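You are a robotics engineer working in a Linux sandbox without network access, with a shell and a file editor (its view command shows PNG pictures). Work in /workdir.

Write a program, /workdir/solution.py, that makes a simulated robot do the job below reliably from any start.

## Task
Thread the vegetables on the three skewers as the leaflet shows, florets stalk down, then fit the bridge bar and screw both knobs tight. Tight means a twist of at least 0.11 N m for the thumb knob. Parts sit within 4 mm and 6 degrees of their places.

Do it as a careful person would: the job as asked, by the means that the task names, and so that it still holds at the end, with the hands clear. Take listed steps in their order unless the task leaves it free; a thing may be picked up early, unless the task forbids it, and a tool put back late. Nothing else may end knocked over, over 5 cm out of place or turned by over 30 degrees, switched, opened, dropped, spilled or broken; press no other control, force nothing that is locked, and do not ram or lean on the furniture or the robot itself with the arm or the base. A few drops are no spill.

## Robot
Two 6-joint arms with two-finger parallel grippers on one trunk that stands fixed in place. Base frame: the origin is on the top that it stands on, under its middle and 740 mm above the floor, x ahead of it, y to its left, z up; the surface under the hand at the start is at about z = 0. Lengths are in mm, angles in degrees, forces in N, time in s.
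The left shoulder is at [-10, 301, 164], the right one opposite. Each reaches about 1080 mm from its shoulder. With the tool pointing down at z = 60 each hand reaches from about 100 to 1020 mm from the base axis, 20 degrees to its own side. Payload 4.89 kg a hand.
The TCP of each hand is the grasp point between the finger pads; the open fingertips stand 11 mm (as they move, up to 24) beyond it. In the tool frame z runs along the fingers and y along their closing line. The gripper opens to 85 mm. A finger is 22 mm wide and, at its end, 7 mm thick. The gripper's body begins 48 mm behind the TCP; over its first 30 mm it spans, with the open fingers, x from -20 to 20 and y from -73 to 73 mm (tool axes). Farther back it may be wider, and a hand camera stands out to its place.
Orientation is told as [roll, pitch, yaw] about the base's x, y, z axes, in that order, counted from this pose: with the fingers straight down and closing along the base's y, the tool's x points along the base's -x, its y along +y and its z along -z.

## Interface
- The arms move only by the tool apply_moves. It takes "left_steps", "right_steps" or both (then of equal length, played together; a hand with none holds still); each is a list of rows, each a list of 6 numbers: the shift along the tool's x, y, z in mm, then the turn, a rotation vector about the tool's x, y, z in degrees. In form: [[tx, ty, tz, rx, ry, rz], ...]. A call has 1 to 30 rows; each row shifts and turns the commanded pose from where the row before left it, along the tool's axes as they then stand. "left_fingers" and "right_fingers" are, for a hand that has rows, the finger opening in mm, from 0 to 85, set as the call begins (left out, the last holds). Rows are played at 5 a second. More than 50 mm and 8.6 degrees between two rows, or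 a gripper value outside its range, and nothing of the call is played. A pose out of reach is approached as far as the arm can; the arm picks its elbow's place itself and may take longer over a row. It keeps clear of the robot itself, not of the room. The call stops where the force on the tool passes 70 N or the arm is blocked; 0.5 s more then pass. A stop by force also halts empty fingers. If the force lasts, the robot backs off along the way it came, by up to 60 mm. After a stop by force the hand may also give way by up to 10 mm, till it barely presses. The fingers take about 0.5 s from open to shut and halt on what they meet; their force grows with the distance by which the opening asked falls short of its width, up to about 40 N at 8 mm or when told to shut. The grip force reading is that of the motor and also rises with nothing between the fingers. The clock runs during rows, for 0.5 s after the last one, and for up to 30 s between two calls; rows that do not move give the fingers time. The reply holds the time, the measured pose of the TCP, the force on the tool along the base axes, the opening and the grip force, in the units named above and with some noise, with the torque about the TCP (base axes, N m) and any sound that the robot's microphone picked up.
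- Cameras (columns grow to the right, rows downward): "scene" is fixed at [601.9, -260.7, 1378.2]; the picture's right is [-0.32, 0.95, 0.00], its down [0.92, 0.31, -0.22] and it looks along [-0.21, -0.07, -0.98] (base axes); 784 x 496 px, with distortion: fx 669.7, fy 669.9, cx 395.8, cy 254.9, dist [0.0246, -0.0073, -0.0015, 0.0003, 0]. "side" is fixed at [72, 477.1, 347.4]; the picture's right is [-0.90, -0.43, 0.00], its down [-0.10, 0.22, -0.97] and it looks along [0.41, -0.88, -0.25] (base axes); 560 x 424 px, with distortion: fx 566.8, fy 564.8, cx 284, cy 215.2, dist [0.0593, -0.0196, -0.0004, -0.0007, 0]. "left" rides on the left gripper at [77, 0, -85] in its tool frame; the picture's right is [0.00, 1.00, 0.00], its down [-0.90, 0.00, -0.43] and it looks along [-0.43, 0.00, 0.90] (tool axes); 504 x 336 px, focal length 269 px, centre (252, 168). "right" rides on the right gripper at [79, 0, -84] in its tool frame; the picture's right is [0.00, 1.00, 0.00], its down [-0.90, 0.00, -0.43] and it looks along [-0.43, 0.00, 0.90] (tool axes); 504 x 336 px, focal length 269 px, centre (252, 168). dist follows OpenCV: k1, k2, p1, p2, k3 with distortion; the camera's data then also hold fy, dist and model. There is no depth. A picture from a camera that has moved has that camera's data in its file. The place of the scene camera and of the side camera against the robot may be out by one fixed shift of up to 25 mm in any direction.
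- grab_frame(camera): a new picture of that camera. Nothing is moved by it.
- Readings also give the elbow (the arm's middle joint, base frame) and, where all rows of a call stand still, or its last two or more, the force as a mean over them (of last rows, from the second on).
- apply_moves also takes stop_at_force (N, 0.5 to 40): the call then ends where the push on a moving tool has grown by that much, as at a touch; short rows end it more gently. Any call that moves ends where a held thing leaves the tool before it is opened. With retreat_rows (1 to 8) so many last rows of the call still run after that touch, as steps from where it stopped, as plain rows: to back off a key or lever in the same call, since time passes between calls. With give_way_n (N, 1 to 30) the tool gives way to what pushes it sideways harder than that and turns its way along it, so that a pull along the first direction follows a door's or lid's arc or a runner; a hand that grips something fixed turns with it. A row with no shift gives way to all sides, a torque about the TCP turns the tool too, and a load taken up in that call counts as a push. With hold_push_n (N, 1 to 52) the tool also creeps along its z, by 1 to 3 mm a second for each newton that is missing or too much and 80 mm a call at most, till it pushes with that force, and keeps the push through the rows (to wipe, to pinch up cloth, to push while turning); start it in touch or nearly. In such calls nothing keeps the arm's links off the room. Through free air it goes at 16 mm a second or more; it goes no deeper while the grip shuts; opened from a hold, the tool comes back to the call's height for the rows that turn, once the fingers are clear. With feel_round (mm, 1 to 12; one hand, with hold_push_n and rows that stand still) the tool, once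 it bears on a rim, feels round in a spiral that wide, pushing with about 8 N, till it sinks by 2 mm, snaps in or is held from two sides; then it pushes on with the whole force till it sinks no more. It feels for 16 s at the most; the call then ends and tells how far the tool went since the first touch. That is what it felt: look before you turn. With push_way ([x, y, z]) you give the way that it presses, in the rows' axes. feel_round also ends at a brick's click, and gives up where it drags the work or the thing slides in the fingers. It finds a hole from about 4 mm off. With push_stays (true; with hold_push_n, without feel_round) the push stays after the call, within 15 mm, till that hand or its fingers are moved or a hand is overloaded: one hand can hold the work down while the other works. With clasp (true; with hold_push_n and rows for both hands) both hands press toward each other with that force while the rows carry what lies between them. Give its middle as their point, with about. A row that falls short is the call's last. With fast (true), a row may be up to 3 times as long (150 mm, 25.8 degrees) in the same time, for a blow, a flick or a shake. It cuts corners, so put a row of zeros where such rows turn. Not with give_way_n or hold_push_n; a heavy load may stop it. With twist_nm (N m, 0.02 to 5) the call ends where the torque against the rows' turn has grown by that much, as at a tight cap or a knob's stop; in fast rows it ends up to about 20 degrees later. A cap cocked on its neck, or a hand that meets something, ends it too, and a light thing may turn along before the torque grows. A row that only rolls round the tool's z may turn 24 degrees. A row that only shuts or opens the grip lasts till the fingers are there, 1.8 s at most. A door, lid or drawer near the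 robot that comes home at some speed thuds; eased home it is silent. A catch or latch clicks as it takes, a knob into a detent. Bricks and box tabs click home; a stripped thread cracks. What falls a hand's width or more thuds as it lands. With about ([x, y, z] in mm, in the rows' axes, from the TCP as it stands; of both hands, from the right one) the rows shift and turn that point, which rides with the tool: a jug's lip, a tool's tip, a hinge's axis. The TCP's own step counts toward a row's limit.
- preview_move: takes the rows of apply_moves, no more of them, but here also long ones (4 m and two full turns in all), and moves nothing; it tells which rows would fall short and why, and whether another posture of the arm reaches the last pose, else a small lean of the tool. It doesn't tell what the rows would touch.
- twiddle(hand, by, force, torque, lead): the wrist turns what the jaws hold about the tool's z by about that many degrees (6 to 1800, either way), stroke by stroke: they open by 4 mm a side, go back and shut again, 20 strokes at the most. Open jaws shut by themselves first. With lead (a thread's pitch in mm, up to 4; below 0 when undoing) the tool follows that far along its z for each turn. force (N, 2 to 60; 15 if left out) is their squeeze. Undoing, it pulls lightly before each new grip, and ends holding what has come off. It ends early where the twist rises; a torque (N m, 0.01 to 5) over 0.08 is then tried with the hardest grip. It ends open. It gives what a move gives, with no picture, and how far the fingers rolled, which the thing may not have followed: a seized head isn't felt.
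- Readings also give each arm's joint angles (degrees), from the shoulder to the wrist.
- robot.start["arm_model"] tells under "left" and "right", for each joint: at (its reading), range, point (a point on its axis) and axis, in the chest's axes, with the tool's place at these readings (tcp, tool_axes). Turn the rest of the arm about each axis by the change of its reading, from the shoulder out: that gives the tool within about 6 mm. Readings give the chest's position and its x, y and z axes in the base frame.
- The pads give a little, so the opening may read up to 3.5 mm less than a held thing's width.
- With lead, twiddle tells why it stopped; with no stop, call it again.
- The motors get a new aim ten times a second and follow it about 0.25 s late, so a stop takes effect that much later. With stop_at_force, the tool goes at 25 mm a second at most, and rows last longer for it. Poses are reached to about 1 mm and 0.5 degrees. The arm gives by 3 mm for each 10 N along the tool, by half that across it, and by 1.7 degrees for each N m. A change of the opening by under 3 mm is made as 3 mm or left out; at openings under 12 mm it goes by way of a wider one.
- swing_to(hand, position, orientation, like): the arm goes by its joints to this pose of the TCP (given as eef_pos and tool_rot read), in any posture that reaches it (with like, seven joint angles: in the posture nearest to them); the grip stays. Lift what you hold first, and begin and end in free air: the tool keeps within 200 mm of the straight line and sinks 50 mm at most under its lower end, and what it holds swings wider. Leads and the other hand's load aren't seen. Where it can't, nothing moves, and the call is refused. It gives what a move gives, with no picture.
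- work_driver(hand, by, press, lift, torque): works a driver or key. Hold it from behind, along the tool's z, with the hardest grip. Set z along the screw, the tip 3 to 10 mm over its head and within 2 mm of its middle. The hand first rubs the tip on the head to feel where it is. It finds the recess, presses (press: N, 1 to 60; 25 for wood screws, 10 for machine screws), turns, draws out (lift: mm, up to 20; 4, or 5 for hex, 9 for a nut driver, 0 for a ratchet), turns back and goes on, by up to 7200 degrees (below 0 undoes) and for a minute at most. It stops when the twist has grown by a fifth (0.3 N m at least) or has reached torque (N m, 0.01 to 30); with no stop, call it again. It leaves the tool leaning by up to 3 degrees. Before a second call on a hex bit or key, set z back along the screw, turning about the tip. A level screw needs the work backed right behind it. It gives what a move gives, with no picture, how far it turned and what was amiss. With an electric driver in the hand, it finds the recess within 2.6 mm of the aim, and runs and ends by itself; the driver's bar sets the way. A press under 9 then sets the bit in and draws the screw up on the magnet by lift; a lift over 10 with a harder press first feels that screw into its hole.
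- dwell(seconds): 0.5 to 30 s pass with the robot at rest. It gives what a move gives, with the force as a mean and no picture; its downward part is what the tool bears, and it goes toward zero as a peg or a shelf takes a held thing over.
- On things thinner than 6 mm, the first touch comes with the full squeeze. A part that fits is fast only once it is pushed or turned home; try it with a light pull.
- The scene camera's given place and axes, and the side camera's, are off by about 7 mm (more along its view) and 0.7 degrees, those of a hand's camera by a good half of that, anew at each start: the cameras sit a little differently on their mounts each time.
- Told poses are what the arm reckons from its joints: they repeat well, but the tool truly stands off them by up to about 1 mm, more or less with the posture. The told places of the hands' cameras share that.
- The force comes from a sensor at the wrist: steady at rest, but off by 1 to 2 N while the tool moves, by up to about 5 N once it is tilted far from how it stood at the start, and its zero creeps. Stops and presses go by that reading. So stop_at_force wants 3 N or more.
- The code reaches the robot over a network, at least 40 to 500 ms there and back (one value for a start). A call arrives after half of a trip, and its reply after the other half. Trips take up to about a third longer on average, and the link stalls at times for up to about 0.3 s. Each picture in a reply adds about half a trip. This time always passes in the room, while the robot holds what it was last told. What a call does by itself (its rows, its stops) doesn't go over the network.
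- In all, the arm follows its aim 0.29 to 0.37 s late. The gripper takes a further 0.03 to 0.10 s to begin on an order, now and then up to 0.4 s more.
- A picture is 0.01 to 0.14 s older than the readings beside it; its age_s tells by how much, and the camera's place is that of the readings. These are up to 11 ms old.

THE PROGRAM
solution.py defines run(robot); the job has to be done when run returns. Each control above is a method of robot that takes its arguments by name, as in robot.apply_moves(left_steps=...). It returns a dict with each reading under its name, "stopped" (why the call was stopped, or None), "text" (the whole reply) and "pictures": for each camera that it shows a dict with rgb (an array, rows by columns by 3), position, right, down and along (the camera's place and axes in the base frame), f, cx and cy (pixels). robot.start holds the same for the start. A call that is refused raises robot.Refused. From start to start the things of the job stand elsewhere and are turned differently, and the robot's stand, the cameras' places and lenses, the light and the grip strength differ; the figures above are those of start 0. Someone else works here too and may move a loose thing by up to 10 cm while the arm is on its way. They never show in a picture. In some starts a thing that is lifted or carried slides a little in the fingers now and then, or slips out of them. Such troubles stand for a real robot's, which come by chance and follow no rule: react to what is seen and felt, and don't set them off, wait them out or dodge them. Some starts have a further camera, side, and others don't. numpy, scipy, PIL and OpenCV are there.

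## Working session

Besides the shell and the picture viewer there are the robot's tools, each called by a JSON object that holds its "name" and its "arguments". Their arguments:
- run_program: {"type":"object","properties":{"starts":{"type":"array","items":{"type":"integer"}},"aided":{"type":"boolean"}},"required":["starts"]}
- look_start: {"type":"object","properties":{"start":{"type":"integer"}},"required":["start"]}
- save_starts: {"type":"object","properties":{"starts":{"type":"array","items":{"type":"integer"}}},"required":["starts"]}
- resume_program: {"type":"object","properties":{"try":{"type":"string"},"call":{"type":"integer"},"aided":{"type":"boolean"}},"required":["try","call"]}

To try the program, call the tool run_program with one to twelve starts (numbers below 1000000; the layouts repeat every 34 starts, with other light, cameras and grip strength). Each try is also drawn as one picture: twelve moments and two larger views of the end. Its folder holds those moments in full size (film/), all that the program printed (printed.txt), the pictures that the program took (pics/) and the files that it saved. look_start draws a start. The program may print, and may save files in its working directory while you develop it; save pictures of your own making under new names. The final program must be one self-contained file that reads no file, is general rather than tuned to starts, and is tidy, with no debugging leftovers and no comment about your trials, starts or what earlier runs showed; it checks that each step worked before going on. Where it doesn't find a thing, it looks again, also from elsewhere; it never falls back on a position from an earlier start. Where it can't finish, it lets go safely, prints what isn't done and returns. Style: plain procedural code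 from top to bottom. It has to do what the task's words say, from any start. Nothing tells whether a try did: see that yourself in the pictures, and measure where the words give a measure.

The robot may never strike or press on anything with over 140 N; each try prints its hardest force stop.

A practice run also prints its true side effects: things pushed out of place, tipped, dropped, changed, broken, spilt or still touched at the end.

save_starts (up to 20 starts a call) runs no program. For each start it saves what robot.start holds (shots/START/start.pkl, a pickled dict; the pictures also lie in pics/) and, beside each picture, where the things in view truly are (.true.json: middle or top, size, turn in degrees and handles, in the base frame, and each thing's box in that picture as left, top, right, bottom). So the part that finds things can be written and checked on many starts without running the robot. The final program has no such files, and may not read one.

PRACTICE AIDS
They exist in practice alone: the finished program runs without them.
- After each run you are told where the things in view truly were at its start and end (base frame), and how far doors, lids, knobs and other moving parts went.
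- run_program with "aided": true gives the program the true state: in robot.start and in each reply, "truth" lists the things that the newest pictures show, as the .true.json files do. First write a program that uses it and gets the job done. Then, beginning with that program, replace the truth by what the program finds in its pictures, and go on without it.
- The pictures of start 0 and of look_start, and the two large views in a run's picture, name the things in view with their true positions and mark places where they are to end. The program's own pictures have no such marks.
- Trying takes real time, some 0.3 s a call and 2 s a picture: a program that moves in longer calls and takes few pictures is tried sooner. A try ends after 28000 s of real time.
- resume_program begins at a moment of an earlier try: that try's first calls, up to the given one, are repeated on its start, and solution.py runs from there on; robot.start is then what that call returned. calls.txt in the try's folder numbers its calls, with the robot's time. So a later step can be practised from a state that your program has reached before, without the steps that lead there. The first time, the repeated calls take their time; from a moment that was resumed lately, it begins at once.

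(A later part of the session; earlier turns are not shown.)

```bash
cd /workdir && sed -n 1001,1420p solution.py
```

```text
    foot = pose[2, 3] - HEIGHT[kind] / 2
    level = min((0.0, BOARD_TOP), key=lambda z: abs(z - foot))
    if tilt(pose) < (20 if kind == "bar" else 14) and abs(level - foot) < 4:
        flat = make_pose(pose[:3, 3] + (level - foot) * UP, turn(heading(pose) * UP))
        flat, flat_scores = fit_shape(kind, flat, views, [5, 5, 0.05, 0.05, 0.05, 8], (4, 3, 3))
        rise = np.hypot(pose[2, 0] * (BAR_LENGTH if kind == "bar" else WIDTH[kind]), pose[2, 1] * WIDTH[kind])
        if flat_scores["all"] > scores["all"] - (0.2 if rise < 5.5 else 0.05):
            return flat
    return pose


# ---------------------------------------------------------------- looking round

CALIBRATION_POSES = ((0, -10, 0, 250), (0, -5, -55, 230), (22, 0, -20, 210),
                     (0, 20, 0, 200), (-22, 0, 20, 210), (0, -5, 55, 230))


def begin(robot):
    """The record of all that is known of the robot, the room and the job, as at the start."""
    start = robot.start
    cell = {"robot": robot, "reading": start, "hand": None, "hold": None, "set down by": [], "parts": [],
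            "stand": None, "stacks": [[], [], []], "bar_on": False, "tight": set(),
            "calibrated": set(), "camera_error": {hand: np.eye(4) for hand in SIDE},
            "entries": {hand: [] for hand in SIDE},
            "shoulder": {hand: np.add(start["arm_model"][hand]["point"][0], start["chest position"]) for hand in SIDE},
            "gains": {hand: colour_gains([start["pictures"][hand]["rgb"]]) for hand in SIDE}}
    cell["mount"] = {hand: np.linalg.inv(pose_of(cell, hand)) @ camera_pose(start["pictures"][hand]) for hand in SIDE}
    cell["survey"] = [make_view(cell, hand, start["pictures"][hand]) for hand in SIDE]
    links = arm_links(cell, "right", joints_of(cell, "right"))[1]
    cell["arm_extent"] = min(min(end[0, 1], other_end[0, 1]) - radius for end, other_end, radius in links)
    measure_room(cell)
    return cell


def take_over(cell, hand):
    """Gives this hand the table, with the other arm out of its way."""
    if not (park(cell, OTHER[hand]) or park(cell, hand) and park(cell, OTHER[hand])):
        return False
    cell["hand"] = hand
    return True


def scan(cell, hand, targets, away, slant):
    """Views of those of these places that the hand can get a look at."""
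    views = []
    for target in targets:
        view = look_at(cell, hand, np.array(target, float), away, slant=slant)
        if view is not None:
            views.append(view)
    return views


def learn_camera(cell, hand):
    """Looks at the stand with the hand turned several ways, to learn its camera's place and colours."""
    views = []
    for roll, pitch, yaw, z in CALIBRATION_POSES:
        place = cell["stand"][:3, 3] + [-pitch - 20, -2 * roll, z]
        if travel(cell, hand, make_pose(place, tool_axes(roll, pitch, 0) @ turn(yaw * UP)), 85):
            views.append(look(cell, hand))
    own = views + [view for view in cell["survey"] if view["hand"] == hand]
    cell["gains"][hand] = colour_gains([view["raw"] for view in own])
    return calibrate(cell, hand, own) and measure_stand(cell, views)


def use_hand(cell, hand):
    return take_over(cell, hand) and (hand in cell["calibrated"] or learn_camera(cell, hand))


def survey(cell, again=0):
    """Looks over the table from the left to the wall, each time from other places, and notes all that it shows."""
    views, y = [], 250.0 - 70 * (again % 3)
    columns = [(470, 200), (560, 330, 140), (400, 130, 600)][again % 3]
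    while True:
        hand = "left" if y > -470 and (y > -250 or cell["side_wall"] > -700) else "right"
        if take_over(cell, hand):
            row = scan(cell, hand, [(x, y, 0) for x in columns], 330 if again else 400, 20 if again else 10)
            views, cell["survey"], columns = views + row, cell["survey"] + row, columns[::-1]
            measure_room(cell)
        if y < cell["side_wall"] + 130:
            break
        y = max(y - 240, cell["side_wall"] + 100)
    stands = [pose for pose, score in candidates(top_view(cell, views), "stand")[:1] if score > 0.45] if views else []
    if not stands:
        return False
    if cell["stand"] is None or distance(cell["stand"], stands[0]) > 20:
        cell["stand"] = stands[0]
    if not use_hand(cell, "left" if cell["stand"][1, 3] > -330 else "right"):
        return False
    measure_room(cell)
    cell["chart"] = top_view(cell, views)
    note_parts(cell, cell["chart"], HEIGHT)
    return True


def look_round(cell, kind, place):
    """Looks from two sides for a part that was moved or dropped near this place."""
    views = []
    for away in (340, 300):
        view = look_at(cell, cell["hand"], place * [1, 1, 0], away, views, slant=18)
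        views += [view] if view else []
    if views:
        measure_stand(cell, views)
        note_parts(cell, top_view(cell, views), [kind])


# ---------------------------------------------------------------- taking a part

SQUEEZE = {"corn": 3.0, "courgette": 4.2, "pepper": 4.3, "floret": 4.0, "knob": 8.5, "bar": 8.0}
FIRM_GRIP = 9.5
GRIP_DEPTH = {"corn": 8.5, "courgette": 7.5, "pepper": 3.5, "floret": 10.0, "knob": 5.5, "bar": 2.5}
LOOK_ALIKE = ("corn", "courgette", "floret")
MOST_LEAN = 55.0
LEANS = [0, 10, -10, 20, -20, 30, -30, 42, -42, MOST_LEAN, -MOST_LEAN]
LIFT = 70.0
HOVER = 25.0


def plain_grip(kind, askew=0.0):
    """A part's pose in the tool frame when it is taken as usual."""
    return make_pose([0, 0, fingertip(WIDTH[kind]) - GRIP_DEPTH[kind]], turn([0, -askew, 0]) @ TOOL_DOWN)


def width_along(kind, pose, line):
    return np.ptp(corners_of(kind, pose) @ line)


def closing_lines(kind, pose, step):
    """The lines, square to the part's hole and nearly level, along which the fingers can close, with their costs."""
    angles = np.array([90, 270]) if kind == "bar" else np.arange(0, 360, step)
    costs = 1.5 * (angles % 90 != 0) + 1.5 * (angles % 45 != 0) if kind == "pepper" else 0.0 * angles
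    if kind not in ("pepper", "bar"):
        angles = angles + np.degrees(np.arctan2(-pose[2, 0], pose[2, 1]))
    lines = turn(angles[:, None] * UP)[:, :, 0] @ pose[:3, :3].T
    return [(line, cost + 8 * abs(line[2])) for line, cost in zip(lines, costs) if abs(line[2]) < 0.45]


def finger_points(opening, width):
    return np.array([(x, side * (opening / 2 + out), fingertip(width) - back)
                     for side in (-1, 1) for x in (-11.5, 0, 11.5)
                     for out, back in ((0, 0), (8.5, 0), (14, 12), (22, 34))])


def open_to_view(views, points):
    """For each point, whether some view shows bare table, board or tray behind it, with the point above that."""
    z = points[..., 2]
    return ((seen_as(views, points, "wood") & (z > 1.5)) | (seen_as(views, points, "white") & (z > BOARD_TOP + 1.5))
            | (seen_as(views, points, "tray") & (z > TRAY_FLOOR + 1.5)) | (z > 46))


def in_tray(cell, points):
    return np.all(abs((points - cell["stand"][:3, 3]) @ cell["stand"][:3, :2]) < TRAY_RIM[:2], axis=-1)


def grasp_choices(kind, pose, cramped):
    """Tool poses that would take the part, with their way of approach, its width and lean in the hand, and costs.
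    Where it lies cramped, more closing lines are tried, and the fingers may close beside its middle."""
    choices, slides = [], (0, 22, -22) if kind == "bar" else np.arange(-14, 15, 2) if cramped else (0,)
    for line, line_cost in closing_lines(kind, pose, 5 if cramped else 15):
        up, width = unit(UP - line[2] * line), width_along(kind, pose, line)
        along_hole = np.degrees(np.arctan2(np.cross(up, pose[:3, 2]) @ line, up @ pose[:3, 2]))
        by_corners = kind == "pepper" and width > WIDTH[kind] + 1
        places = pose[:3, 3] + 2.0 * (kind == "floret") * pose[:3, 2] + np.outer(slides, np.cross(up, line))
        for lean in LEANS + [along_hole] * int(2 < abs(along_hole) < 60):
            z = -turn(lean * line) @ up
            axes = np.c_[np.cross(line, z), line, z]
            askew = (lean - along_hole + 180) % 360 - 180
            aside = -np.sign(axes[2, 0]) * min(abs(lean) / 8, 5.5)
            stays_upside_down = abs(askew) > 85 + MOST_LEAN
            cost = line_cost + 0.04 * abs(lean) + 0.08 * abs(askew) + 12 * stays_upside_down
            for (slide, place), short in itertools.product(zip(slides, places), (0, 1.5, 3, 5, 7.5, 10)):
                depth = GRIP_DEPTH[kind] - short
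                on_pads = kind == "bar" or abs(aside - slide * np.cos(np.radians(lean))) < 9
                if on_pads and depth > (1.5 if by_corners else -2.5 * min(abs(lean) / 20, 1)):
                    tool = make_pose(place - axes @ [aside, 0, fingertip(width) - depth], axes)
                    choices.append((tool, up, round(width), askew, cost + 0.5 * short + 0.1 * abs(slide)))
    return [np.array(column) for column in zip(*choices)]


def over_clutter(cell, poses, balls, below):
    """For each tool pose, whether one of these balls comes lower than that over anything but bare table or board."""
    points = carry(poses, balls[:, :3])
    bare = ndimage.minimum_filter(cell["chart"]["wood"] + cell["chart"]["white"], 7) > 0.6
    for part in cell["parts"]:
        bare &= np.linalg.norm(MAP[..., :2] - part["pose"][:2, 3], axis=-1) > 30
    return np.any((points[..., 2] - balls[:, 3] < below) & ~bare[map_cells(points)], axis=-1)


def distinct(plans, count):
    """The first plans whose tool poses differ plainly from each other."""
    kept = []
    for plan in plans:
        if len(kept) < count and not any(alike(plan[1], other[1]) for other in kept):
            kept.append(plan)
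    return kept


def plan_grasps(cell, hand, kind, pose, index, views=()):
    """The best ways to take the part, as (cost, tool pose, way of approach, opening)."""
    cramped = in_tray(cell, pose[:3, 3])
    choices = grasp_choices(kind, pose, cramped)
    if not choices:
        return []
    all_tools, all_ups, widths, askews, costs = choices
    steps = np.round(askews / 5) * 5
    for step in set(steps):
        costs[steps == step] += 0 if plan_threading(cell, hand, kind, plain_grip(kind, step), index) else 8
    plans = []
    for width, extra in itertools.product(set(widths), (15.0, 9.0, 5.0)[:2 + cramped]):
        tools, ups, total = all_tools[widths == width], all_ups[widths == width], costs[widths == width]
        opening, points = width + extra, carry(tools, finger_points(width + extra, width))
        total += (15 - extra) / 4 + 4 * over_clutter(cell, tools, hand_balls(opening)[12:], 30)
        if views:
            total += 2.5 * np.sum(~open_to_view(views, points), axis=1)
        good = np.flatnonzero((points[..., 2].min(1) > 1.5) & (total < 60))
        for height in (0.0, LIFT, LIFT / 2):
            good = good[np.all(stand_distance(cell, points[good] + height * ups[good, None]) > 0, axis=1)]
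            if len(good):
                room = feasible(cell, hand, shifted(tools[good], height * ups[good]), opening, floor=-15.0)
                total[good] += 0.1 * np.maximum(8 - room, 0) + 0.5 * np.maximum(-room, 0)
                good = good[room > -5]
        plans += [(total[k], tools[k], ups[k], opening) for k in good]
    if not plans:
        return []
    way = way_to(cell, hand, [plan[1] for plan in plans])
    return distinct([plans[k] for k in np.argsort([plan[0] for plan in plans] + way / 400)], 16)


def drag_shifts(cell, part):
    """Shifts that would bring a part over bare ground to where the fingers get round it, with their costs.
    The bar goes crosswise, which also lays it flat. What lies within the tray goes to its rim, between two skewers."""
    kind, pose, place = part["kind"], part["pose"], part["pose"][:3, 3]
    if kind != "bar" and in_tray(cell, corners_of(kind, pose)).all():
        own = np.linalg.solve(cell["stand"], pose[:, 3])[:2]
        nook = np.sign(own) * [SKEWER_PITCH / 2, TRAY_RIM[1] + 2 - WIDTH[kind] / 2]
        return [(0.0, cell["stand"][:3, :2] @ (nook - own))]
    ways = (90, 270) if kind == "bar" else range(0, 360, 30)
    shifts = np.array([turn((heading(pose) + way) * UP)[:, 0] * far for way in ways for far in (45, 80)])
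    balls = load_balls(kind, pose)
    bare = cell["chart"]["white" if corners_of(kind, pose)[:, 2].min() > 5 and tilt(pose) < 5 else "wood"] > 0.6
    bare |= np.linalg.norm(MAP[..., None, :2] - balls[:, :2], axis=-1).min(-1) < balls[0, 3] + 14
    outline = np.reshape(balls[:, None, :3] + rings((balls[0, 3], 0)), (-1, 3))
    swept = outline + np.linspace(0, 1, 8)[:, None, None, None] * shifts[:, None]
    blocked = np.mean(~bare[map_cells(swept)], axis=(0, 2))
    grips = np.array([tool_axes(0, lean, way) for way in range(0, 360, 30) for lean in (0, 20, -20, 40, -40)])
    tools = make_pose((place + shifts)[:, None] - 18 * grips[:, :, 2], grips)
    holds_there = sum(np.sum(feasible(as_if_parked(cell, OTHER[hand]), hand, tools, 55.0, floor=-15.0) > 0, axis=1)
                      for hand in SIDE)
    costs = 40 * blocked + np.linalg.norm(shifts, axis=1) / 100 - np.log(holds_there + 0.1)
    return [(4 * (costs[k] - costs.min()), shifts[k]) for k in np.argsort(costs)[:2 if kind == "bar" else 4]]


def top_of(part):
    return corners_of(part["kind"], part["pose"])[:, 2].max()


def plan_drag(cell, hand, part):
    """Ways to draw a part away, as (cost, tool pose on its top, shift), best first. The fingertips rest on the
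    middle of the top or, where they can't get that far, nearer its leading edge."""
    axes = np.array([tool_axes(roll, pitch, way) for way in range(0, 360, 15) for roll in range(-50, 51, 25)
                     for pitch in (0, 20, -20, 40, -40, 55, -55, 65, -65)])
    tips = np.array([(x, y, fingertip(0.0)) for x in (-11, 0, 11) for y in (-7, 0, 7)]) @ axes.transpose(0, 2, 1)
    low = tips[..., 2:] < tips[..., 2:].min(1, keepdims=True) + 1
    top, plans = np.r_[part["pose"][:2, 3], top_of(part)], []
    leads = np.array([0, 0.14, 0.28]) * WIDTH[part["kind"]]
    for (shift_cost, shift), lead in itertools.product(drag_shifts(cell, part), leads):
        tools, room = make_pose(top + lead * unit(shift) - np.sum(tips * low, 1) / low.sum(1), axes), np.inf
        for by in (-4 * UP, HOVER * UP, shift / 2, shift, shift + HOVER * UP):
            room = np.minimum(room, feasible(cell, hand, shifted(tools, by), 0.0))
            tools, room = tools[room > -4], room[room > -4]
        costs = (shift_cost + lead ** 2 / 8 + 8 * (1 + tools[:, 2, 2])
                 + np.maximum(12 - room, 0) + 2 * np.maximum(2 - room, 0))
        plans += [(cost, tool, shift) for cost, tool in zip(costs, tools)]
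    return distinct(sorted(plans, key=lambda plan: plan[0]), 12)


def hand_cost(cell, hand):
    """The hand at work is preferred, unless it has had to set the part down again and again."""
    return 3 * (hand != cell["hand"]) + cell["set down by"].count(hand)


def choose_hand(cell, part, index):
    """The hand that can best take the part, or else drag it."""
    costs = {}
    for hand in SIDE:
        alone = as_if_parked(cell, OTHER[hand])
        plans = plan_grasps(alone, hand, part["kind"], part["pose"], index)
        costs[hand] = (plans[0][0] if plans
                       else 40 + min((plan[0] for plan in plan_drag(alone, hand, part)), default=100))
        costs[hand] += hand_cost(cell, hand) + 5 * part["hands failed"].count(hand)
    return min(costs, key=costs.get)


def way_up(cell, hand, pose, views):
    """A knob's pose with its hole the true way round. Its outline doesn't tell that, so looks at one of its faces."""
    for _ in range(3):
        if all(abs(facing(pose, view)) < 0.45 for view in views):
            view = look_at(cell, hand, pose[:3, 3], 185, views, slant=45)
            views = views + [view] if view else views
    view = max(views, key=lambda view: abs(facing(pose, view)))
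    return pose @ TURNED_OVER if shows_hole(pose, view) == (facing(pose, view) > 0) else pose


def examine(cell, hand, part):
    """Looks at the part closely from two sides and measures its pose. Returns the views, or None if it isn't there
    or another kind's shape fits it better."""
    kind, views, fits = part["kind"], [], {}
    for _ in range(2):
        view = look_at(cell, hand, part["pose"][:3, 3], 220 if kind == "bar" else 185, views)
        views += [view] if view else []
    if not views:
        return None
    chart = top_view(cell, views)
    for other in LOOK_ALIKE if kind in LOOK_ALIKE else [kind]:
        near = [pose for pose, _ in candidates(chart, other) if distance(pose, part["pose"]) < 25]
        fits[other] = measure_part(other, near[0], views) if near else (None, 0)
    pose, score = fits[kind]
    if score < max(0.65 if kind in ("knob", "bar") else 0.55, *(fit[1] for fit in fits.values())):
        return None
    part["pose"] = way_up(cell, hand, pose, views) if kind == "knob" else pose
    return views


def drag(cell, hand, part):
    """Draws a part out of a corner with the shut fingertips resting on it, 5 N over what is read in free air."""
    for _, tool, shift in plan_drag(cell, hand, part):
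        if travel(cell, hand, shifted(tool, HOVER * UP), 0.0, onward=np.array([tool, shifted(tool, shift)])):
            push = max(2.0, 5.0 + cell["reading"][hand + "_wrist_force"][2])
            if move_straight(cell, hand, shifted(tool, (4 - top_of(part)) * UP), 3, stop_at_force=3):
                touching = pose_of(cell, hand)
                rows = [STILL] * 6 + rows_along(touching, straight_line(touching, shifted(touching, shift), 4))
                play(cell, hand, rows, hold_push_n=push, push_way=list(-touching[2, :3]))
                part["pose"] = shifted(part["pose"], shift)
            lift(cell, hand, (tool[2, 3] + HOVER + 10 - pose_of(cell, hand)[2, 3]) * UP)
            return


def holds(cell):
    """Whether the part that was taken is still between the fingers."""
    hold = cell["hold"]
    return (hold is not None and cell["reading"][hold["hand"] + "_grip_force"] > 2.5
            and opening_of(cell, hold["hand"]) > hold["width"] - 8)


def wants_new_grip(cell):
    """Whether the part hangs on the very fingertips, where a skewer could push it off, and a new grip may mend that."""
    hold = cell["hold"]
    return hold["kind"] != "bar" and hold["grip"][2, 3] > fingertip(hold["width"]) - 1 and len(cell["set down by"]) < 3


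def close_on(cell, hand, kind, width):
    """Closes the fingers just enough to hold the part unbruised. Returns whether it is as wide as it looked."""
    opening = width - SQUEEZE[kind]
    while opening > min(width, WIDTH[kind]) - SQUEEZE[kind] - 7:
        play(cell, hand, [STILL] * 5, opening)
        force = cell["reading"][hand + "_grip_force"]
        if force > FIRM_GRIP:
            return abs(opening_of(cell, hand) - width) < 5
        if force > 2.5:
            set_fingers(cell, hand, opening_of(cell, hand) + 3)
        opening -= 1.5 if force > 2.5 else 3.0
    return False


def held_edges(kind, grip, view):
    """Where the upper and lower edges of a part that was just taken show in the hand's camera."""
    edges = []
    for points, outward, material, role in contours(kind, view["tool"] @ grip, view):
        pixels = project(view, points)
        offset, plain = nearest_edges(view, pixels, outward, material, role, 4)
        keep = (plain > 0.5) & (abs(outward[:, 1]) > 0.6)
        if keep.any():
            edges.append(((pixels + offset[:, None] * outward)[keep], outward[keep], material, role))
    return edges


def slide_seen(cell, view):
    """By how many pixels the held part has slid or swung in the fingers since it was taken."""
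    found = [nearest_edges(view, *edge, 12) for edge in cell["hold"]["edges"]]
    offset, plain = np.hstack(found + [np.zeros((2, 0))])
    return np.percentile(np.where(plain > 0.3, abs(offset), 12), 40) if len(offset) >= 8 else 0.0


def take(cell, hand, part, index, views):
    """Picks the part up. Returns whether the fingers closed on it."""
    kind, plans = part["kind"], plan_grasps(cell, hand, part["kind"], part["pose"], index, views)
    if plans and part["hands failed"].count(hand) == (1 if plans[0][0] > 5 else 2):
        plans = []
    for _, tool, up, opening in plans:
        if travel(cell, hand, shifted(tool, LIFT * up), opening, onward=tool[None]):
            break
    else:
        drag(cell, hand, part)
        return False
    view = close_up(cell, hand)
    if fit_shape(kind, part["pose"], [view], [1, 1, 1, 1, 1, 1], (4, 3))[1]["all"] < 0.35:
        return False
    before, part["pose"] = part["pose"], settle(kind, part["pose"], views + [view])
    tool, width = shifted(tool, part["pose"][:3, 3] - before[:3, 3]), width_along(kind, part["pose"], tool[:3, 1])
    stopped = (move_straight(cell, hand, shifted(tool, 6 * up), 6, stop_at_force=6)
               or move_straight(cell, hand, tool, 3, stop_at_force=6))
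    arrived = not stopped or np.linalg.norm(pose_of(cell, hand)[:3, 3] - tool[:3, 3]) < 2.5
    if arrived and close_on(cell, hand, kind, width):
        grip = np.linalg.inv(pose_of(cell, hand)) @ part["pose"]
        upright = turn(np.degrees(np.cross(grip[:3, 2], unit(grip[:3, 2] * [1, 0, 1]))))
        grip = make_pose(grip[:3, 3] * [1, 0, 1], upright @ grip[:3, :3])
        cell["hold"] = {"hand": hand, "kind": kind, "width": width, "grip": grip, "slid": False,
                        "edges": held_edges(kind, grip, close_up(cell, hand))}
        cell["parts"] = [other for other in cell["parts"] if other is not part]
    else:
        set_fingers(cell, hand, opening)
    lift(cell, hand, LIFT * up)
    return cell["hold"] is not None


def resting_places(cell, kind, index):
    """Bare spots near the stand, best first: where a hand that can thread the part can take it up again."""
    bare = cell["chart"]["wood"] > 0.8
    for part in cell["parts"]:
        bare &= np.linalg.norm(MAP[..., :2] - part["pose"][:2, 3], axis=-1) > (85 if part["kind"] == "bar" else 25)
    bare &= (stand_distance(cell, MAP + 20 * UP) > 25) & (room_distance(cell, MAP) > 50) & (MAP[..., 0] > 180)
```

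```bash
cd /workdir && sed -n 1421,1811p solution.py
```

```text
    room = np.minimum(ndimage.distance_transform_edt(bare) * MAP_STEP, 95 if kind == "bar" else 50)
    score = room - 0.08 * np.linalg.norm(MAP - cell["stand"][:3, 3], axis=-1) + 100 * (room > 30)
    places = np.reshape([MAP[spot] for spot in peaks(score, 60, 40)[:25]], (-1, 3))
    alone = {hand: as_if_parked(cell, OTHER[hand]) for hand in SIDE}
    taker = min(SIDE, key=lambda hand: hand_cost(cell, hand)
                + 8 * (not plan_threading(alone[hand], hand, kind, plain_grip(kind), index)))
    uprights = make_pose(places[:, None] + 15 * UP, turn(np.arange(0, 360, 30)[:, None] * UP) @ TOOL_DOWN)
    cramped = np.sum(feasible(alone[taker], taker, uprights, WIDTH[kind] + 12, floor=-15.0) > 5, axis=1) < 5
    return places[np.argsort(cramped, kind="stable")]


def put_down(cell, index):
    """Sets the held part down on the table, as nearly upright as the hand can lean, and lets it go."""
    hand, kind, grip, width = [cell["hold"][name] for name in ("hand", "kind", "grip", "width")]
    askew = np.degrees(np.arctan2(-grip[0, 2], -grip[2, 2]))
    load, opening = load_balls(kind, grip), width + 12
    cell["set down by"].append(hand)
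    for most, place in itertools.product((MOST_LEAN, 42, 20), resting_places(cell, kind, index)):
        axes = turn(np.arange(0, 360, 20)[:, None] * UP) @ TOOL_DOWN @ turn([0, -np.clip(askew, -most, most), 0])
        tools = make_pose(place - axes @ grip[:3, 3], axes)
        lowest = np.minimum(corners_of(kind, tools @ grip)[..., 2].min(1),
                            carry(tools, finger_points(opening, width))[..., 2].min(1) - 1)
        tools = shifted(tools, -lowest[:, None] * UP)
        left = np.minimum(feasible(cell, hand, tools, opening, floor=-15.0),
                          feasible(cell, hand, shifted(tools, LIFT * UP), opening, load))
        left -= 50 * over_clutter(cell, tools, np.vstack([hand_balls(opening), load]), 30)
        for tool in [tools[k] for k in np.argsort(way_to(cell, hand, tools)) if left[k] > 3][:2]:
            if holds(cell) and travel(cell, hand, shifted(tool, LIFT * UP), load=load, onward=tool[None]):
                for force in (4, 6):
                    stopped = move_straight(cell, hand, shifted(tool, -1.5 * UP), 5, stop_at_force=force) or ""
                    if "blocked" in stopped or not holds(cell) or pose_of(cell, hand)[2, 3] < tool[2, 3] + 5:
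                        break
                set_fingers(cell, hand, opening)
                lift(cell, hand, LIFT * UP)
                return


# ---------------------------------------------------------------- threading

THREAD_PITCH = 1.0
TIGHT = 0.11
STROKE = 90
ASIDES = [(0, 0, 0), (1, 0, 0), (-1, 0, 0), (0, 1, 0), (0, -1, 0), (0, 0, 0.8), (0, 0, -0.8),
          (1.2, 1.2, 0), (-1.2, -1.2, 0), (1.2, -1.2, 0), (-1.2, 1.2, 0), (0, 0, 0)]
OFFSETS = np.stack(np.meshgrid(*[np.arange(-6.0, 6.1, 0.3)] * 2), -1)


def on_skewer(cell, index, z, spin=0.0):
    """A part's pose on a skewer, with its middle at this height and turned by so much against the stand."""
    return make_pose(skewer_foot(cell["stand"], index) + z * UP, cell["stand"][:3, :3] @ turn(spin * UP))


def seat_height(cell, kind, index):
    """The height of the part's middle when it is home."""
    return stack_top(cell, index) + HEIGHT["bar"] * (kind == "knob") + HEIGHT[kind] / 2


def plan_threading(cell, hand, kind, grip, index):
    """The ways to bring the held part down a skewer, as (its turn against the stand, its lowest height), best first."""
    askew = np.degrees(np.arccos(np.clip(-grip[2, 2], -1, 1)))
    if askew > {"knob": 4.0, "bar": 31.0}.get(kind, MOST_LEAN + 3):
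        return []
    spins = np.arange(0, 360, {"bar": 180, "pepper": 90}.get(kind, 15))
    above = SKEWER_TOP + HEIGHT[kind] / 2
    palm = (np.linalg.inv(grip) @ [0, 0, PALM + 5, 1])[2] / max(grip[2, 2] ** 2, 0.3)
    lowest = max(seat_height(cell, kind, index), SKEWER_TOP - palm) + np.array([0, 12, 25]) * (kind != "knob")
    heights = np.r_[np.minimum(lowest, above), above, above + 35]
    tools = np.array([[on_skewer(cell, index, z, spin) for z in heights] for spin in spins]) @ np.linalg.inv(grip)
    room = feasible(dict(cell, bar_on=False), hand, tools, WIDTH[kind] + 10, spare=index)
    plans = [(3 * abs(np.sin(np.radians(spin))) + 2 * level + 0.2 * max(8 - left[level:].min(), 0)
              + abs(solve_joints(cell, hand, tool[3])[0][0, 5]) / 120, spin, heights[level])
             for spin, left, tool in zip(spins, room, tools) for level in range(3) if left[level:].min() > -1]
    return [plan[1:] for plan in sorted(plans)]


def sight_skewer(cell, index, spin):
    """Measures the stand from above the skewer, checks the part's seat in the fingers, and holds the part ready."""
    hold = cell["hold"]
    hand, kind, load = hold["hand"], hold["kind"], load_balls(hold["kind"], hold["grip"])
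    for _ in range(3):
        before = cell["stand"]
        ready = on_skewer(cell, index, SKEWER_TOP + HEIGHT[kind] / 2 + 30, spin) @ np.linalg.inv(hold["grip"])
        across = unit(ready[:3, 1] * [1, 1, 0])
        upright = make_pose(ready[:3, 3] + 20 * np.cross(across, -UP), np.c_[np.cross(across, -UP), across, -UP])
        if not any(holds(cell) and travel(cell, hand, pose, load=load) for pose in (upright, ready)) or not holds(cell):
            return False
        view = look(cell, hand)
        hold["slid"] = slide_seen(cell, view) > 3.5
        if hold["slid"]:
            return False
        blot_out(view["free"], view, corners_of(kind, view["tool"] @ hold["grip"]))
        if not measure_stand(cell, [view]):
            view = look_at(cell, hand, before[:3, 3], 380, slant=10, fingers=None, load=load)
            if view is None or not measure_stand(cell, [view]):
                return False
        if distance(before, cell["stand"]) < 15 and abs(heading(before) - heading(cell["stand"])) < 10:
            near = distance(pose_of(cell, hand), ready) < 25 and alike(pose_of(cell, hand), ready)
            return near or travel(cell, hand, ready, load=load)
    return False


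def expected_offset(cell, hand, tool):
    """How far from its measured place a hole should find the tip, by where the earlier ones did. One share of
    that is taken to be fixed in the room, the other to turn with the tool."""
    def shares(pose):
        return np.c_[np.eye(2), unit(pose[:2, :2].T).T]

    slopes = np.vstack([1.2 * np.eye(4)] + [shares(pose) for pose, _ in cell["entries"][hand]])
    offsets = np.hstack([np.zeros(4)] + [offset for _, offset in cell["entries"][hand]])
    return shares(tool) @ np.linalg.lstsq(slopes, offsets, rcond=None)[0]


def next_offset(kind, expected, misses):
    """Where to try next. A miss (x, y, depth) sinks the deeper, the nearer the pointed tip was to the hole's middle."""
    belief = np.exp(-np.hypot(np.linalg.norm(OFFSETS - expected, axis=-1), 0.5) / 1.3)
    if misses:
        off = np.linalg.norm(OFFSETS[..., None, :] - np.array(misses)[:, :2], axis=-1)
        rest = np.array(misses)[:, 2] - 0.85 * np.maximum((3.0 if kind == "knob" else 3.6) - off, 0)
        flat = (rest.sum(-1, keepdims=True) + 0.25 * 0.5) / (len(misses) + 0.25)
        belief *= np.prod((1 + ((rest - flat) / 0.8) ** 2) ** -2 * (ramp(off, 0.5, 1.3) + 0.03), axis=-1)
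        belief *= np.exp(-(flat[..., 0] - 0.5) ** 2 / 3)
    return OFFSETS.reshape(-1, 2)[np.argmax(ndimage.gaussian_filter(belief, 2))]


def peck(cell, hand, aim):
    """Comes down gently on the skewer's tip at this tool pose, and goes on a little where the hole takes the tip."""
    stopped = move_straight(cell, hand, shifted(aim, 3.5 * UP), 4, stop_at_force=4)
    if not stopped and distance(pose_of(cell, hand), aim) > 0.35:
        stopped = move_straight(cell, hand, shifted(aim, 2.5 * UP), 4, stop_at_force=4)
    if not stopped:
        move_straight(cell, hand, shifted(aim, -7 * UP), 0.8, stop_at_force=3.2)


def slide_down(cell, hand, z, force):
    tool = pose_of(cell, hand)
    return move_straight(cell, hand, shifted(tool, (z - tool[2, 3]) * UP), 3.5, stop_at_force=force, give_way_n=3)


def guide_home(cell, hand, z, slack):
    """Takes the part down the skewer; where it catches on the way, eases it off and tries a little aside."""
    first = pose_of(cell, hand)
    for x, y, spin in ASIDES:
        if not slide_down(cell, hand, z, 8) or pose_of(cell, hand)[2, 3] < z + slack:
            return
        lift(cell, hand, 2 * UP)
        place = [first[0, 3] + x, first[1, 3] + y, pose_of(cell, hand)[2, 3]]
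        move_straight(cell, hand, make_pose(place, turn(spin * UP) @ first[:3, :3]))


def enter(cell, index, spin, lowest, pecks):
    """Feels for the skewer's tip round its measured place and guides the held part down. Returns whether it is on."""
    hold, misses = cell["hold"], []
    hand, kind = hold["hand"], hold["kind"]
    heights = np.array([[SKEWER_TOP + HEIGHT[kind] / 2], [lowest]])
    touching, deepest = on_skewer(cell, index, heights, spin) @ np.linalg.inv(hold["grip"])
    expected = expected_offset(cell, hand, touching)
    if move_straight(cell, hand, shifted(touching, np.r_[expected, 14]), 12, stop_at_force=8):
        return False
    for _ in range(pecks):
        peck(cell, hand, shifted(touching, np.r_[next_offset(kind, expected, misses), 0]))
        tool = pose_of(cell, hand)
        offset = (tool - touching)[:3, 3] * [1, 1, -1]
        if holds(cell) and offset[2] > 4.5:
            if kind != "knob":
                slide_down(cell, hand, touching[2, 3] - 14, 6)
            hold["slid"] = slide_seen(cell, look(cell, hand)) > 5
        depth = touching[2, 3] - pose_of(cell, hand)[2, 3]
        if holds(cell) and not hold["slid"] and depth > (4.5 if kind == "knob" else 11):
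            cell["entries"][hand].append((touching, np.clip(offset[:2], -3, 3)))
            if kind != "knob":
                guide_home(cell, hand, deepest[2, 3], 2.5 if kind == "bar" else 12)
            return True
        misses.append(offset)
        lift(cell, hand, (max(depth, 0) + 4) * UP)
        if depth < -2:
            hold["grip"] = np.linalg.inv(tool) @ shifted(tool @ hold["grip"], depth * UP)
        if depth < -2 or hold["slid"] or not holds(cell):
            break
    return False


def let_go(cell, hand):
    """Opens the fingers a little and draws them up, clear of the skewers."""
    set_fingers(cell, hand, opening_of(cell, hand) + 10)
    lift(cell, hand, (SKEWER_TOP + 62 - pose_of(cell, hand)[2, 3]) * UP, 15)


def turn_knob(cell, hand):
    """Screws the knob between the fingers down till its twist first rises."""
    for _ in range(5):
        try:
            cell["reading"] = cell["robot"].twiddle(hand=hand, by=720, lead=THREAD_PITCH, torque=1.5 * TIGHT)
        except cell["robot"].Refused:
            return
        if cell["reading"]["stopped"]:
            return


def twists(cell, hand):
    """Rolls the tool on in small steps, and returns the twist against it after each. Ends once that stays high."""
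    felt = []
    while len(felt) < STROKE // 4 and (len(felt) < 14 or np.mean(felt[-6:]) < 2.5 * TIGHT):
        play(cell, hand, [[0, 0, 0, 0, 0, 4]])
        felt.append(cell["reading"][hand + "_torque"][2])
    return np.array(felt)


def tighten(cell, hand, tool):
    """Turns the knob on till it bears well over the twist asked for: in one stroke by far, or else in several in a row.
    The twist is taken as a mean, as it swings when the fingers ride over the knob's lobes.
    Returns the number of strokes in which the knob gave way, or None if it didn't come tight."""
    borne, gave = 0.0, 0
    for _ in range(10):
        move_straight(cell, hand, make_pose(tool[:3, 3], turn(STROKE / 2 * UP) @ tool[:3, :3]))
        play(cell, hand, [STILL] * 5, 0)
        felt = twists(cell, hand)
        set_fingers(cell, hand, 42)
        first, last = felt[:12].mean(), felt[-12:].mean()
        gave += min(first, last) < 1.2 * TIGHT
        borne = borne + last if last > 1.2 * TIGHT else 0.0
        if borne > 3.2 * TIGHT:
            return gave
        if felt.max() < 0.6 * TIGHT:
            turn_knob(cell, hand)
    return None


def try_knob(cell, index):
    """Takes hold of a knob on its skewer and tightens it. Returns in how many strokes it gave way, or None."""
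    grip, z = plain_grip("knob"), seat_height(cell, "knob", index)
    for hand in (cell["hand"], OTHER[cell["hand"]]):
        spins = [spin for spin, _ in plan_threading(as_if_parked(cell, OTHER[hand]), hand, "knob", grip, index)]
        spins = [spin for spin in spins
                 if all((spin + more) % 360 in spins for more in range(-STROKE // 2, STROKE // 2 + 1, 15))]
        for spin in spins[:9:3]:
            above = on_skewer(cell, index, z + 50, spin) @ np.linalg.inv(grip)
            if use_hand(cell, hand) and travel(cell, hand, above, 45) and measure_stand(cell, [look(cell, hand)]):
                tool = on_skewer(cell, index, z + 0.5, spin) @ np.linalg.inv(grip)
                tool = shifted(tool, np.r_[expected_offset(cell, hand, tool), 0])
                blocked = (move_straight(cell, hand, shifted(tool, 30 * UP))
                           or move_straight(cell, hand, tool, 4, stop_at_force=5))
                gave = None if blocked else tighten(cell, hand, tool)
                let_go(cell, hand)
                if not blocked:
                    return gave
    return None


def tighten_knobs(cell, indices):
    """The stacks settle under the bar, and tightening one knob eases the other. So the knobs are taken in turn
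    till one that is found still tight follows one that was left tight."""
    for visit, index in enumerate(indices * 3):
        gave = try_knob(cell, index)
        if gave is None:
            cell["tight"].discard(index)
        else:
            cell["tight"] = {index} if gave or visit < len(indices) else cell["tight"] | {index}
        if cell["tight"] == set(indices):
            return


def seen_on_skewer(cell, kind, index, view):
    """Whether the view shows a part of this kind at its place on the skewer, by its colour and its edges."""
    seat = on_skewer(cell, index, seat_height(cell, kind, index))
    fits = [fit_shape(kind, seat @ make_pose([0, 0, 0], way), [view], [0.5, 0.5, 1.5, 1, 1, 10], (6, 4, 3, 3))
            for way in next(lying_ways(kind))]
    pose, scores = max(fits, key=lambda fit: fit[1]["all"])
    radius = {"corn": 18.0, "bar": 8.0, "knob": 8.0}.get(kind, 12.0)
    pixels = project(view, carry(pose, rings((radius, min(HEIGHT[kind] / 2, 11)))))
    colour = sample(view["maps"]["metal" if kind == "bar" else kind] * view["free"], pixels).mean()
    return min(colour, scores["all"]) > 0.3


def thread(cell, index):
    """Puts the held part on a skewer and lets go of it there. Returns whether it did."""
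    hold = cell["hold"]
    hand, kind = hold["hand"], hold["kind"]
    for pecks in (7, 7, 12):
        for spin, lowest in plan_threading(cell, hand, kind, hold["grip"], index)[:9:3]:
            if not hold["slid"] and sight_skewer(cell, index, spin):
                break
        else:
            return False
        if enter(cell, index, spin, lowest, pecks):
            if kind == "knob":
                turn_knob(cell, hand)
            let_go(cell, hand)
            return True
        lift(cell, hand, 25 * UP)
    return False


# ---------------------------------------------------------------- the job

def next_part(cell, kind, search):
    """The likeliest loose part of this kind that has not been tried too often; those seen for sure come first."""
    parts = [part for part in cell["parts"]
             if part["kind"] == kind and len(part["hands failed"]) <= search + 4 * part["sure"]]
    return min(parts, default=None, key=lambda part: (doubt(cell, part["pose"], part["score"] + part["sure"])
                                                      + 200 * len(part["hands failed"])))


def fetch(cell, part, index):
    """Gets the part into the hand that suits it best. Returns whether it did."""
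    for _ in range(2):
        hand = choose_hand(cell, part, index)
        views = examine(cell, hand, part) if use_hand(cell, hand) else None
        part["sure"] = views is not None
        as_planned = tilt(part["pose"]) < 5 and part["kind"] != "pepper"
        if views is None or as_planned or choose_hand(cell, part, index) == hand:
            break
    if views and take(cell, hand, part, index, views):
        return True
    part["hands failed"].append(hand)
    look_round(cell, part["kind"], part["pose"][:3, 3])
    return False


def shows_threaded(cell, kind, index, felt):
    """Looks whether a part sits on the skewer: one view must show it where it was felt to go on, else two."""
    hand, view = cell["hand"], look(cell, cell["hand"])
    first = seen_on_skewer(cell, kind, index, view)
    if first and felt:
        return True
    top = skewer_foot(cell["stand"], index) + stack_top(cell, index) * UP
    other = look_at(cell, hand, top, 240, [view], slant=18)
    if other is None or not measure_stand(cell, [view, other]):
        return felt
    return (any if felt else all)(seen_on_skewer(cell, kind, index, each) for each in (view, other))


def fit_part(cell, kind, index):
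    """Gets one part of this kind onto the skewer. Returns whether it is there."""
    cell["set down by"] = []
    for search, attempt in itertools.product(range(4), range(9)):
        if search and not attempt:
            survey(cell, search)
        part = next_part(cell, kind, search // 2)
        if part is not None and fetch(cell, part, index):
            hand = cell["hand"]
            threaded = holds(cell) and not wants_new_grip(cell) and thread(cell, index)
            if holds(cell):
                put_down(cell, index)
            if holds(cell):
                return False
            place, cell["hold"] = pose_of(cell, hand)[:3, 3], None
            over_skewer = np.linalg.norm(place[:2] - skewer_foot(cell["stand"], index)[:2]) < 45
            if (threaded or over_skewer) and shows_threaded(cell, kind, index, threaded):
                return True
            look_round(cell, kind, place)
    return False


def do_job(cell):
    """Goes through the leaflet's steps, and stops at the first that fails."""
    if not any(survey(cell, again) for again in range(3)):
        return
    for layer in LAYERS:
        for index, kind in enumerate(layer):
            if not fit_part(cell, kind, index):
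                return
            cell["stacks"][index].append(kind)
    cell["bar_on"] = fit_part(cell, "bar", 1)
    if cell["bar_on"]:
        tighten_knobs(cell, [index for index in (0, 2) if fit_part(cell, "knob", index)])


def stand_back(cell):
    """Sets down what a hand may still hold, and takes the hand away."""
    hand = cell["hand"]
    if holds(cell):
        tool = pose_of(cell, hand)
        move_straight(cell, hand, shifted(tool, -tool[2, 3] * UP), 5, stop_at_force=4)
        let_go(cell, hand)
    if hand:
        park(cell, hand)


def run(robot):
    """Does the job, takes the hands clear, and tells what isn't done."""
    cell = begin(robot)
    try:
        do_job(cell)
    except (robot.Refused, ValueError, cv2.error) as trouble:
        print(f"Stopped early: {trouble}")
    stand_back(cell)
    undone = [f"{kind} in layer {number + 1} of the {SKEWERS[index]} skewer" for number, layer in enumerate(LAYERS)
              for index, kind in enumerate(layer) if len(cell["stacks"][index]) <= number]
    undone += ["bridge bar"] * (not cell["bar_on"])
    undone += [f"{SKEWERS[index]} knob" for index in (0, 2) if index not in cell["tight"]]
    print("Not done: " + ", ".join(undone) if undone else "Done: all threaded, the bar is on and both knobs are tight.")
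```

```bash
cd /workdir && cp solution.py w/final_2.py && rm -rf w/src_v10 && cp -r src w/src_v10 && md5sum solution.py w/final_2.py && python3 -c "print([(s,s%34) for s in (306,336,355,316,362,343)])"
```

```text
a1693ebb52efadee6c53a48642c7ff6d  solution.py
a1693ebb52efadee6c53a48642c7ff6d  w/final_2.py
[(306, 0), (336, 30), (355, 15), (316, 10), (362, 22), (343, 3)]
```

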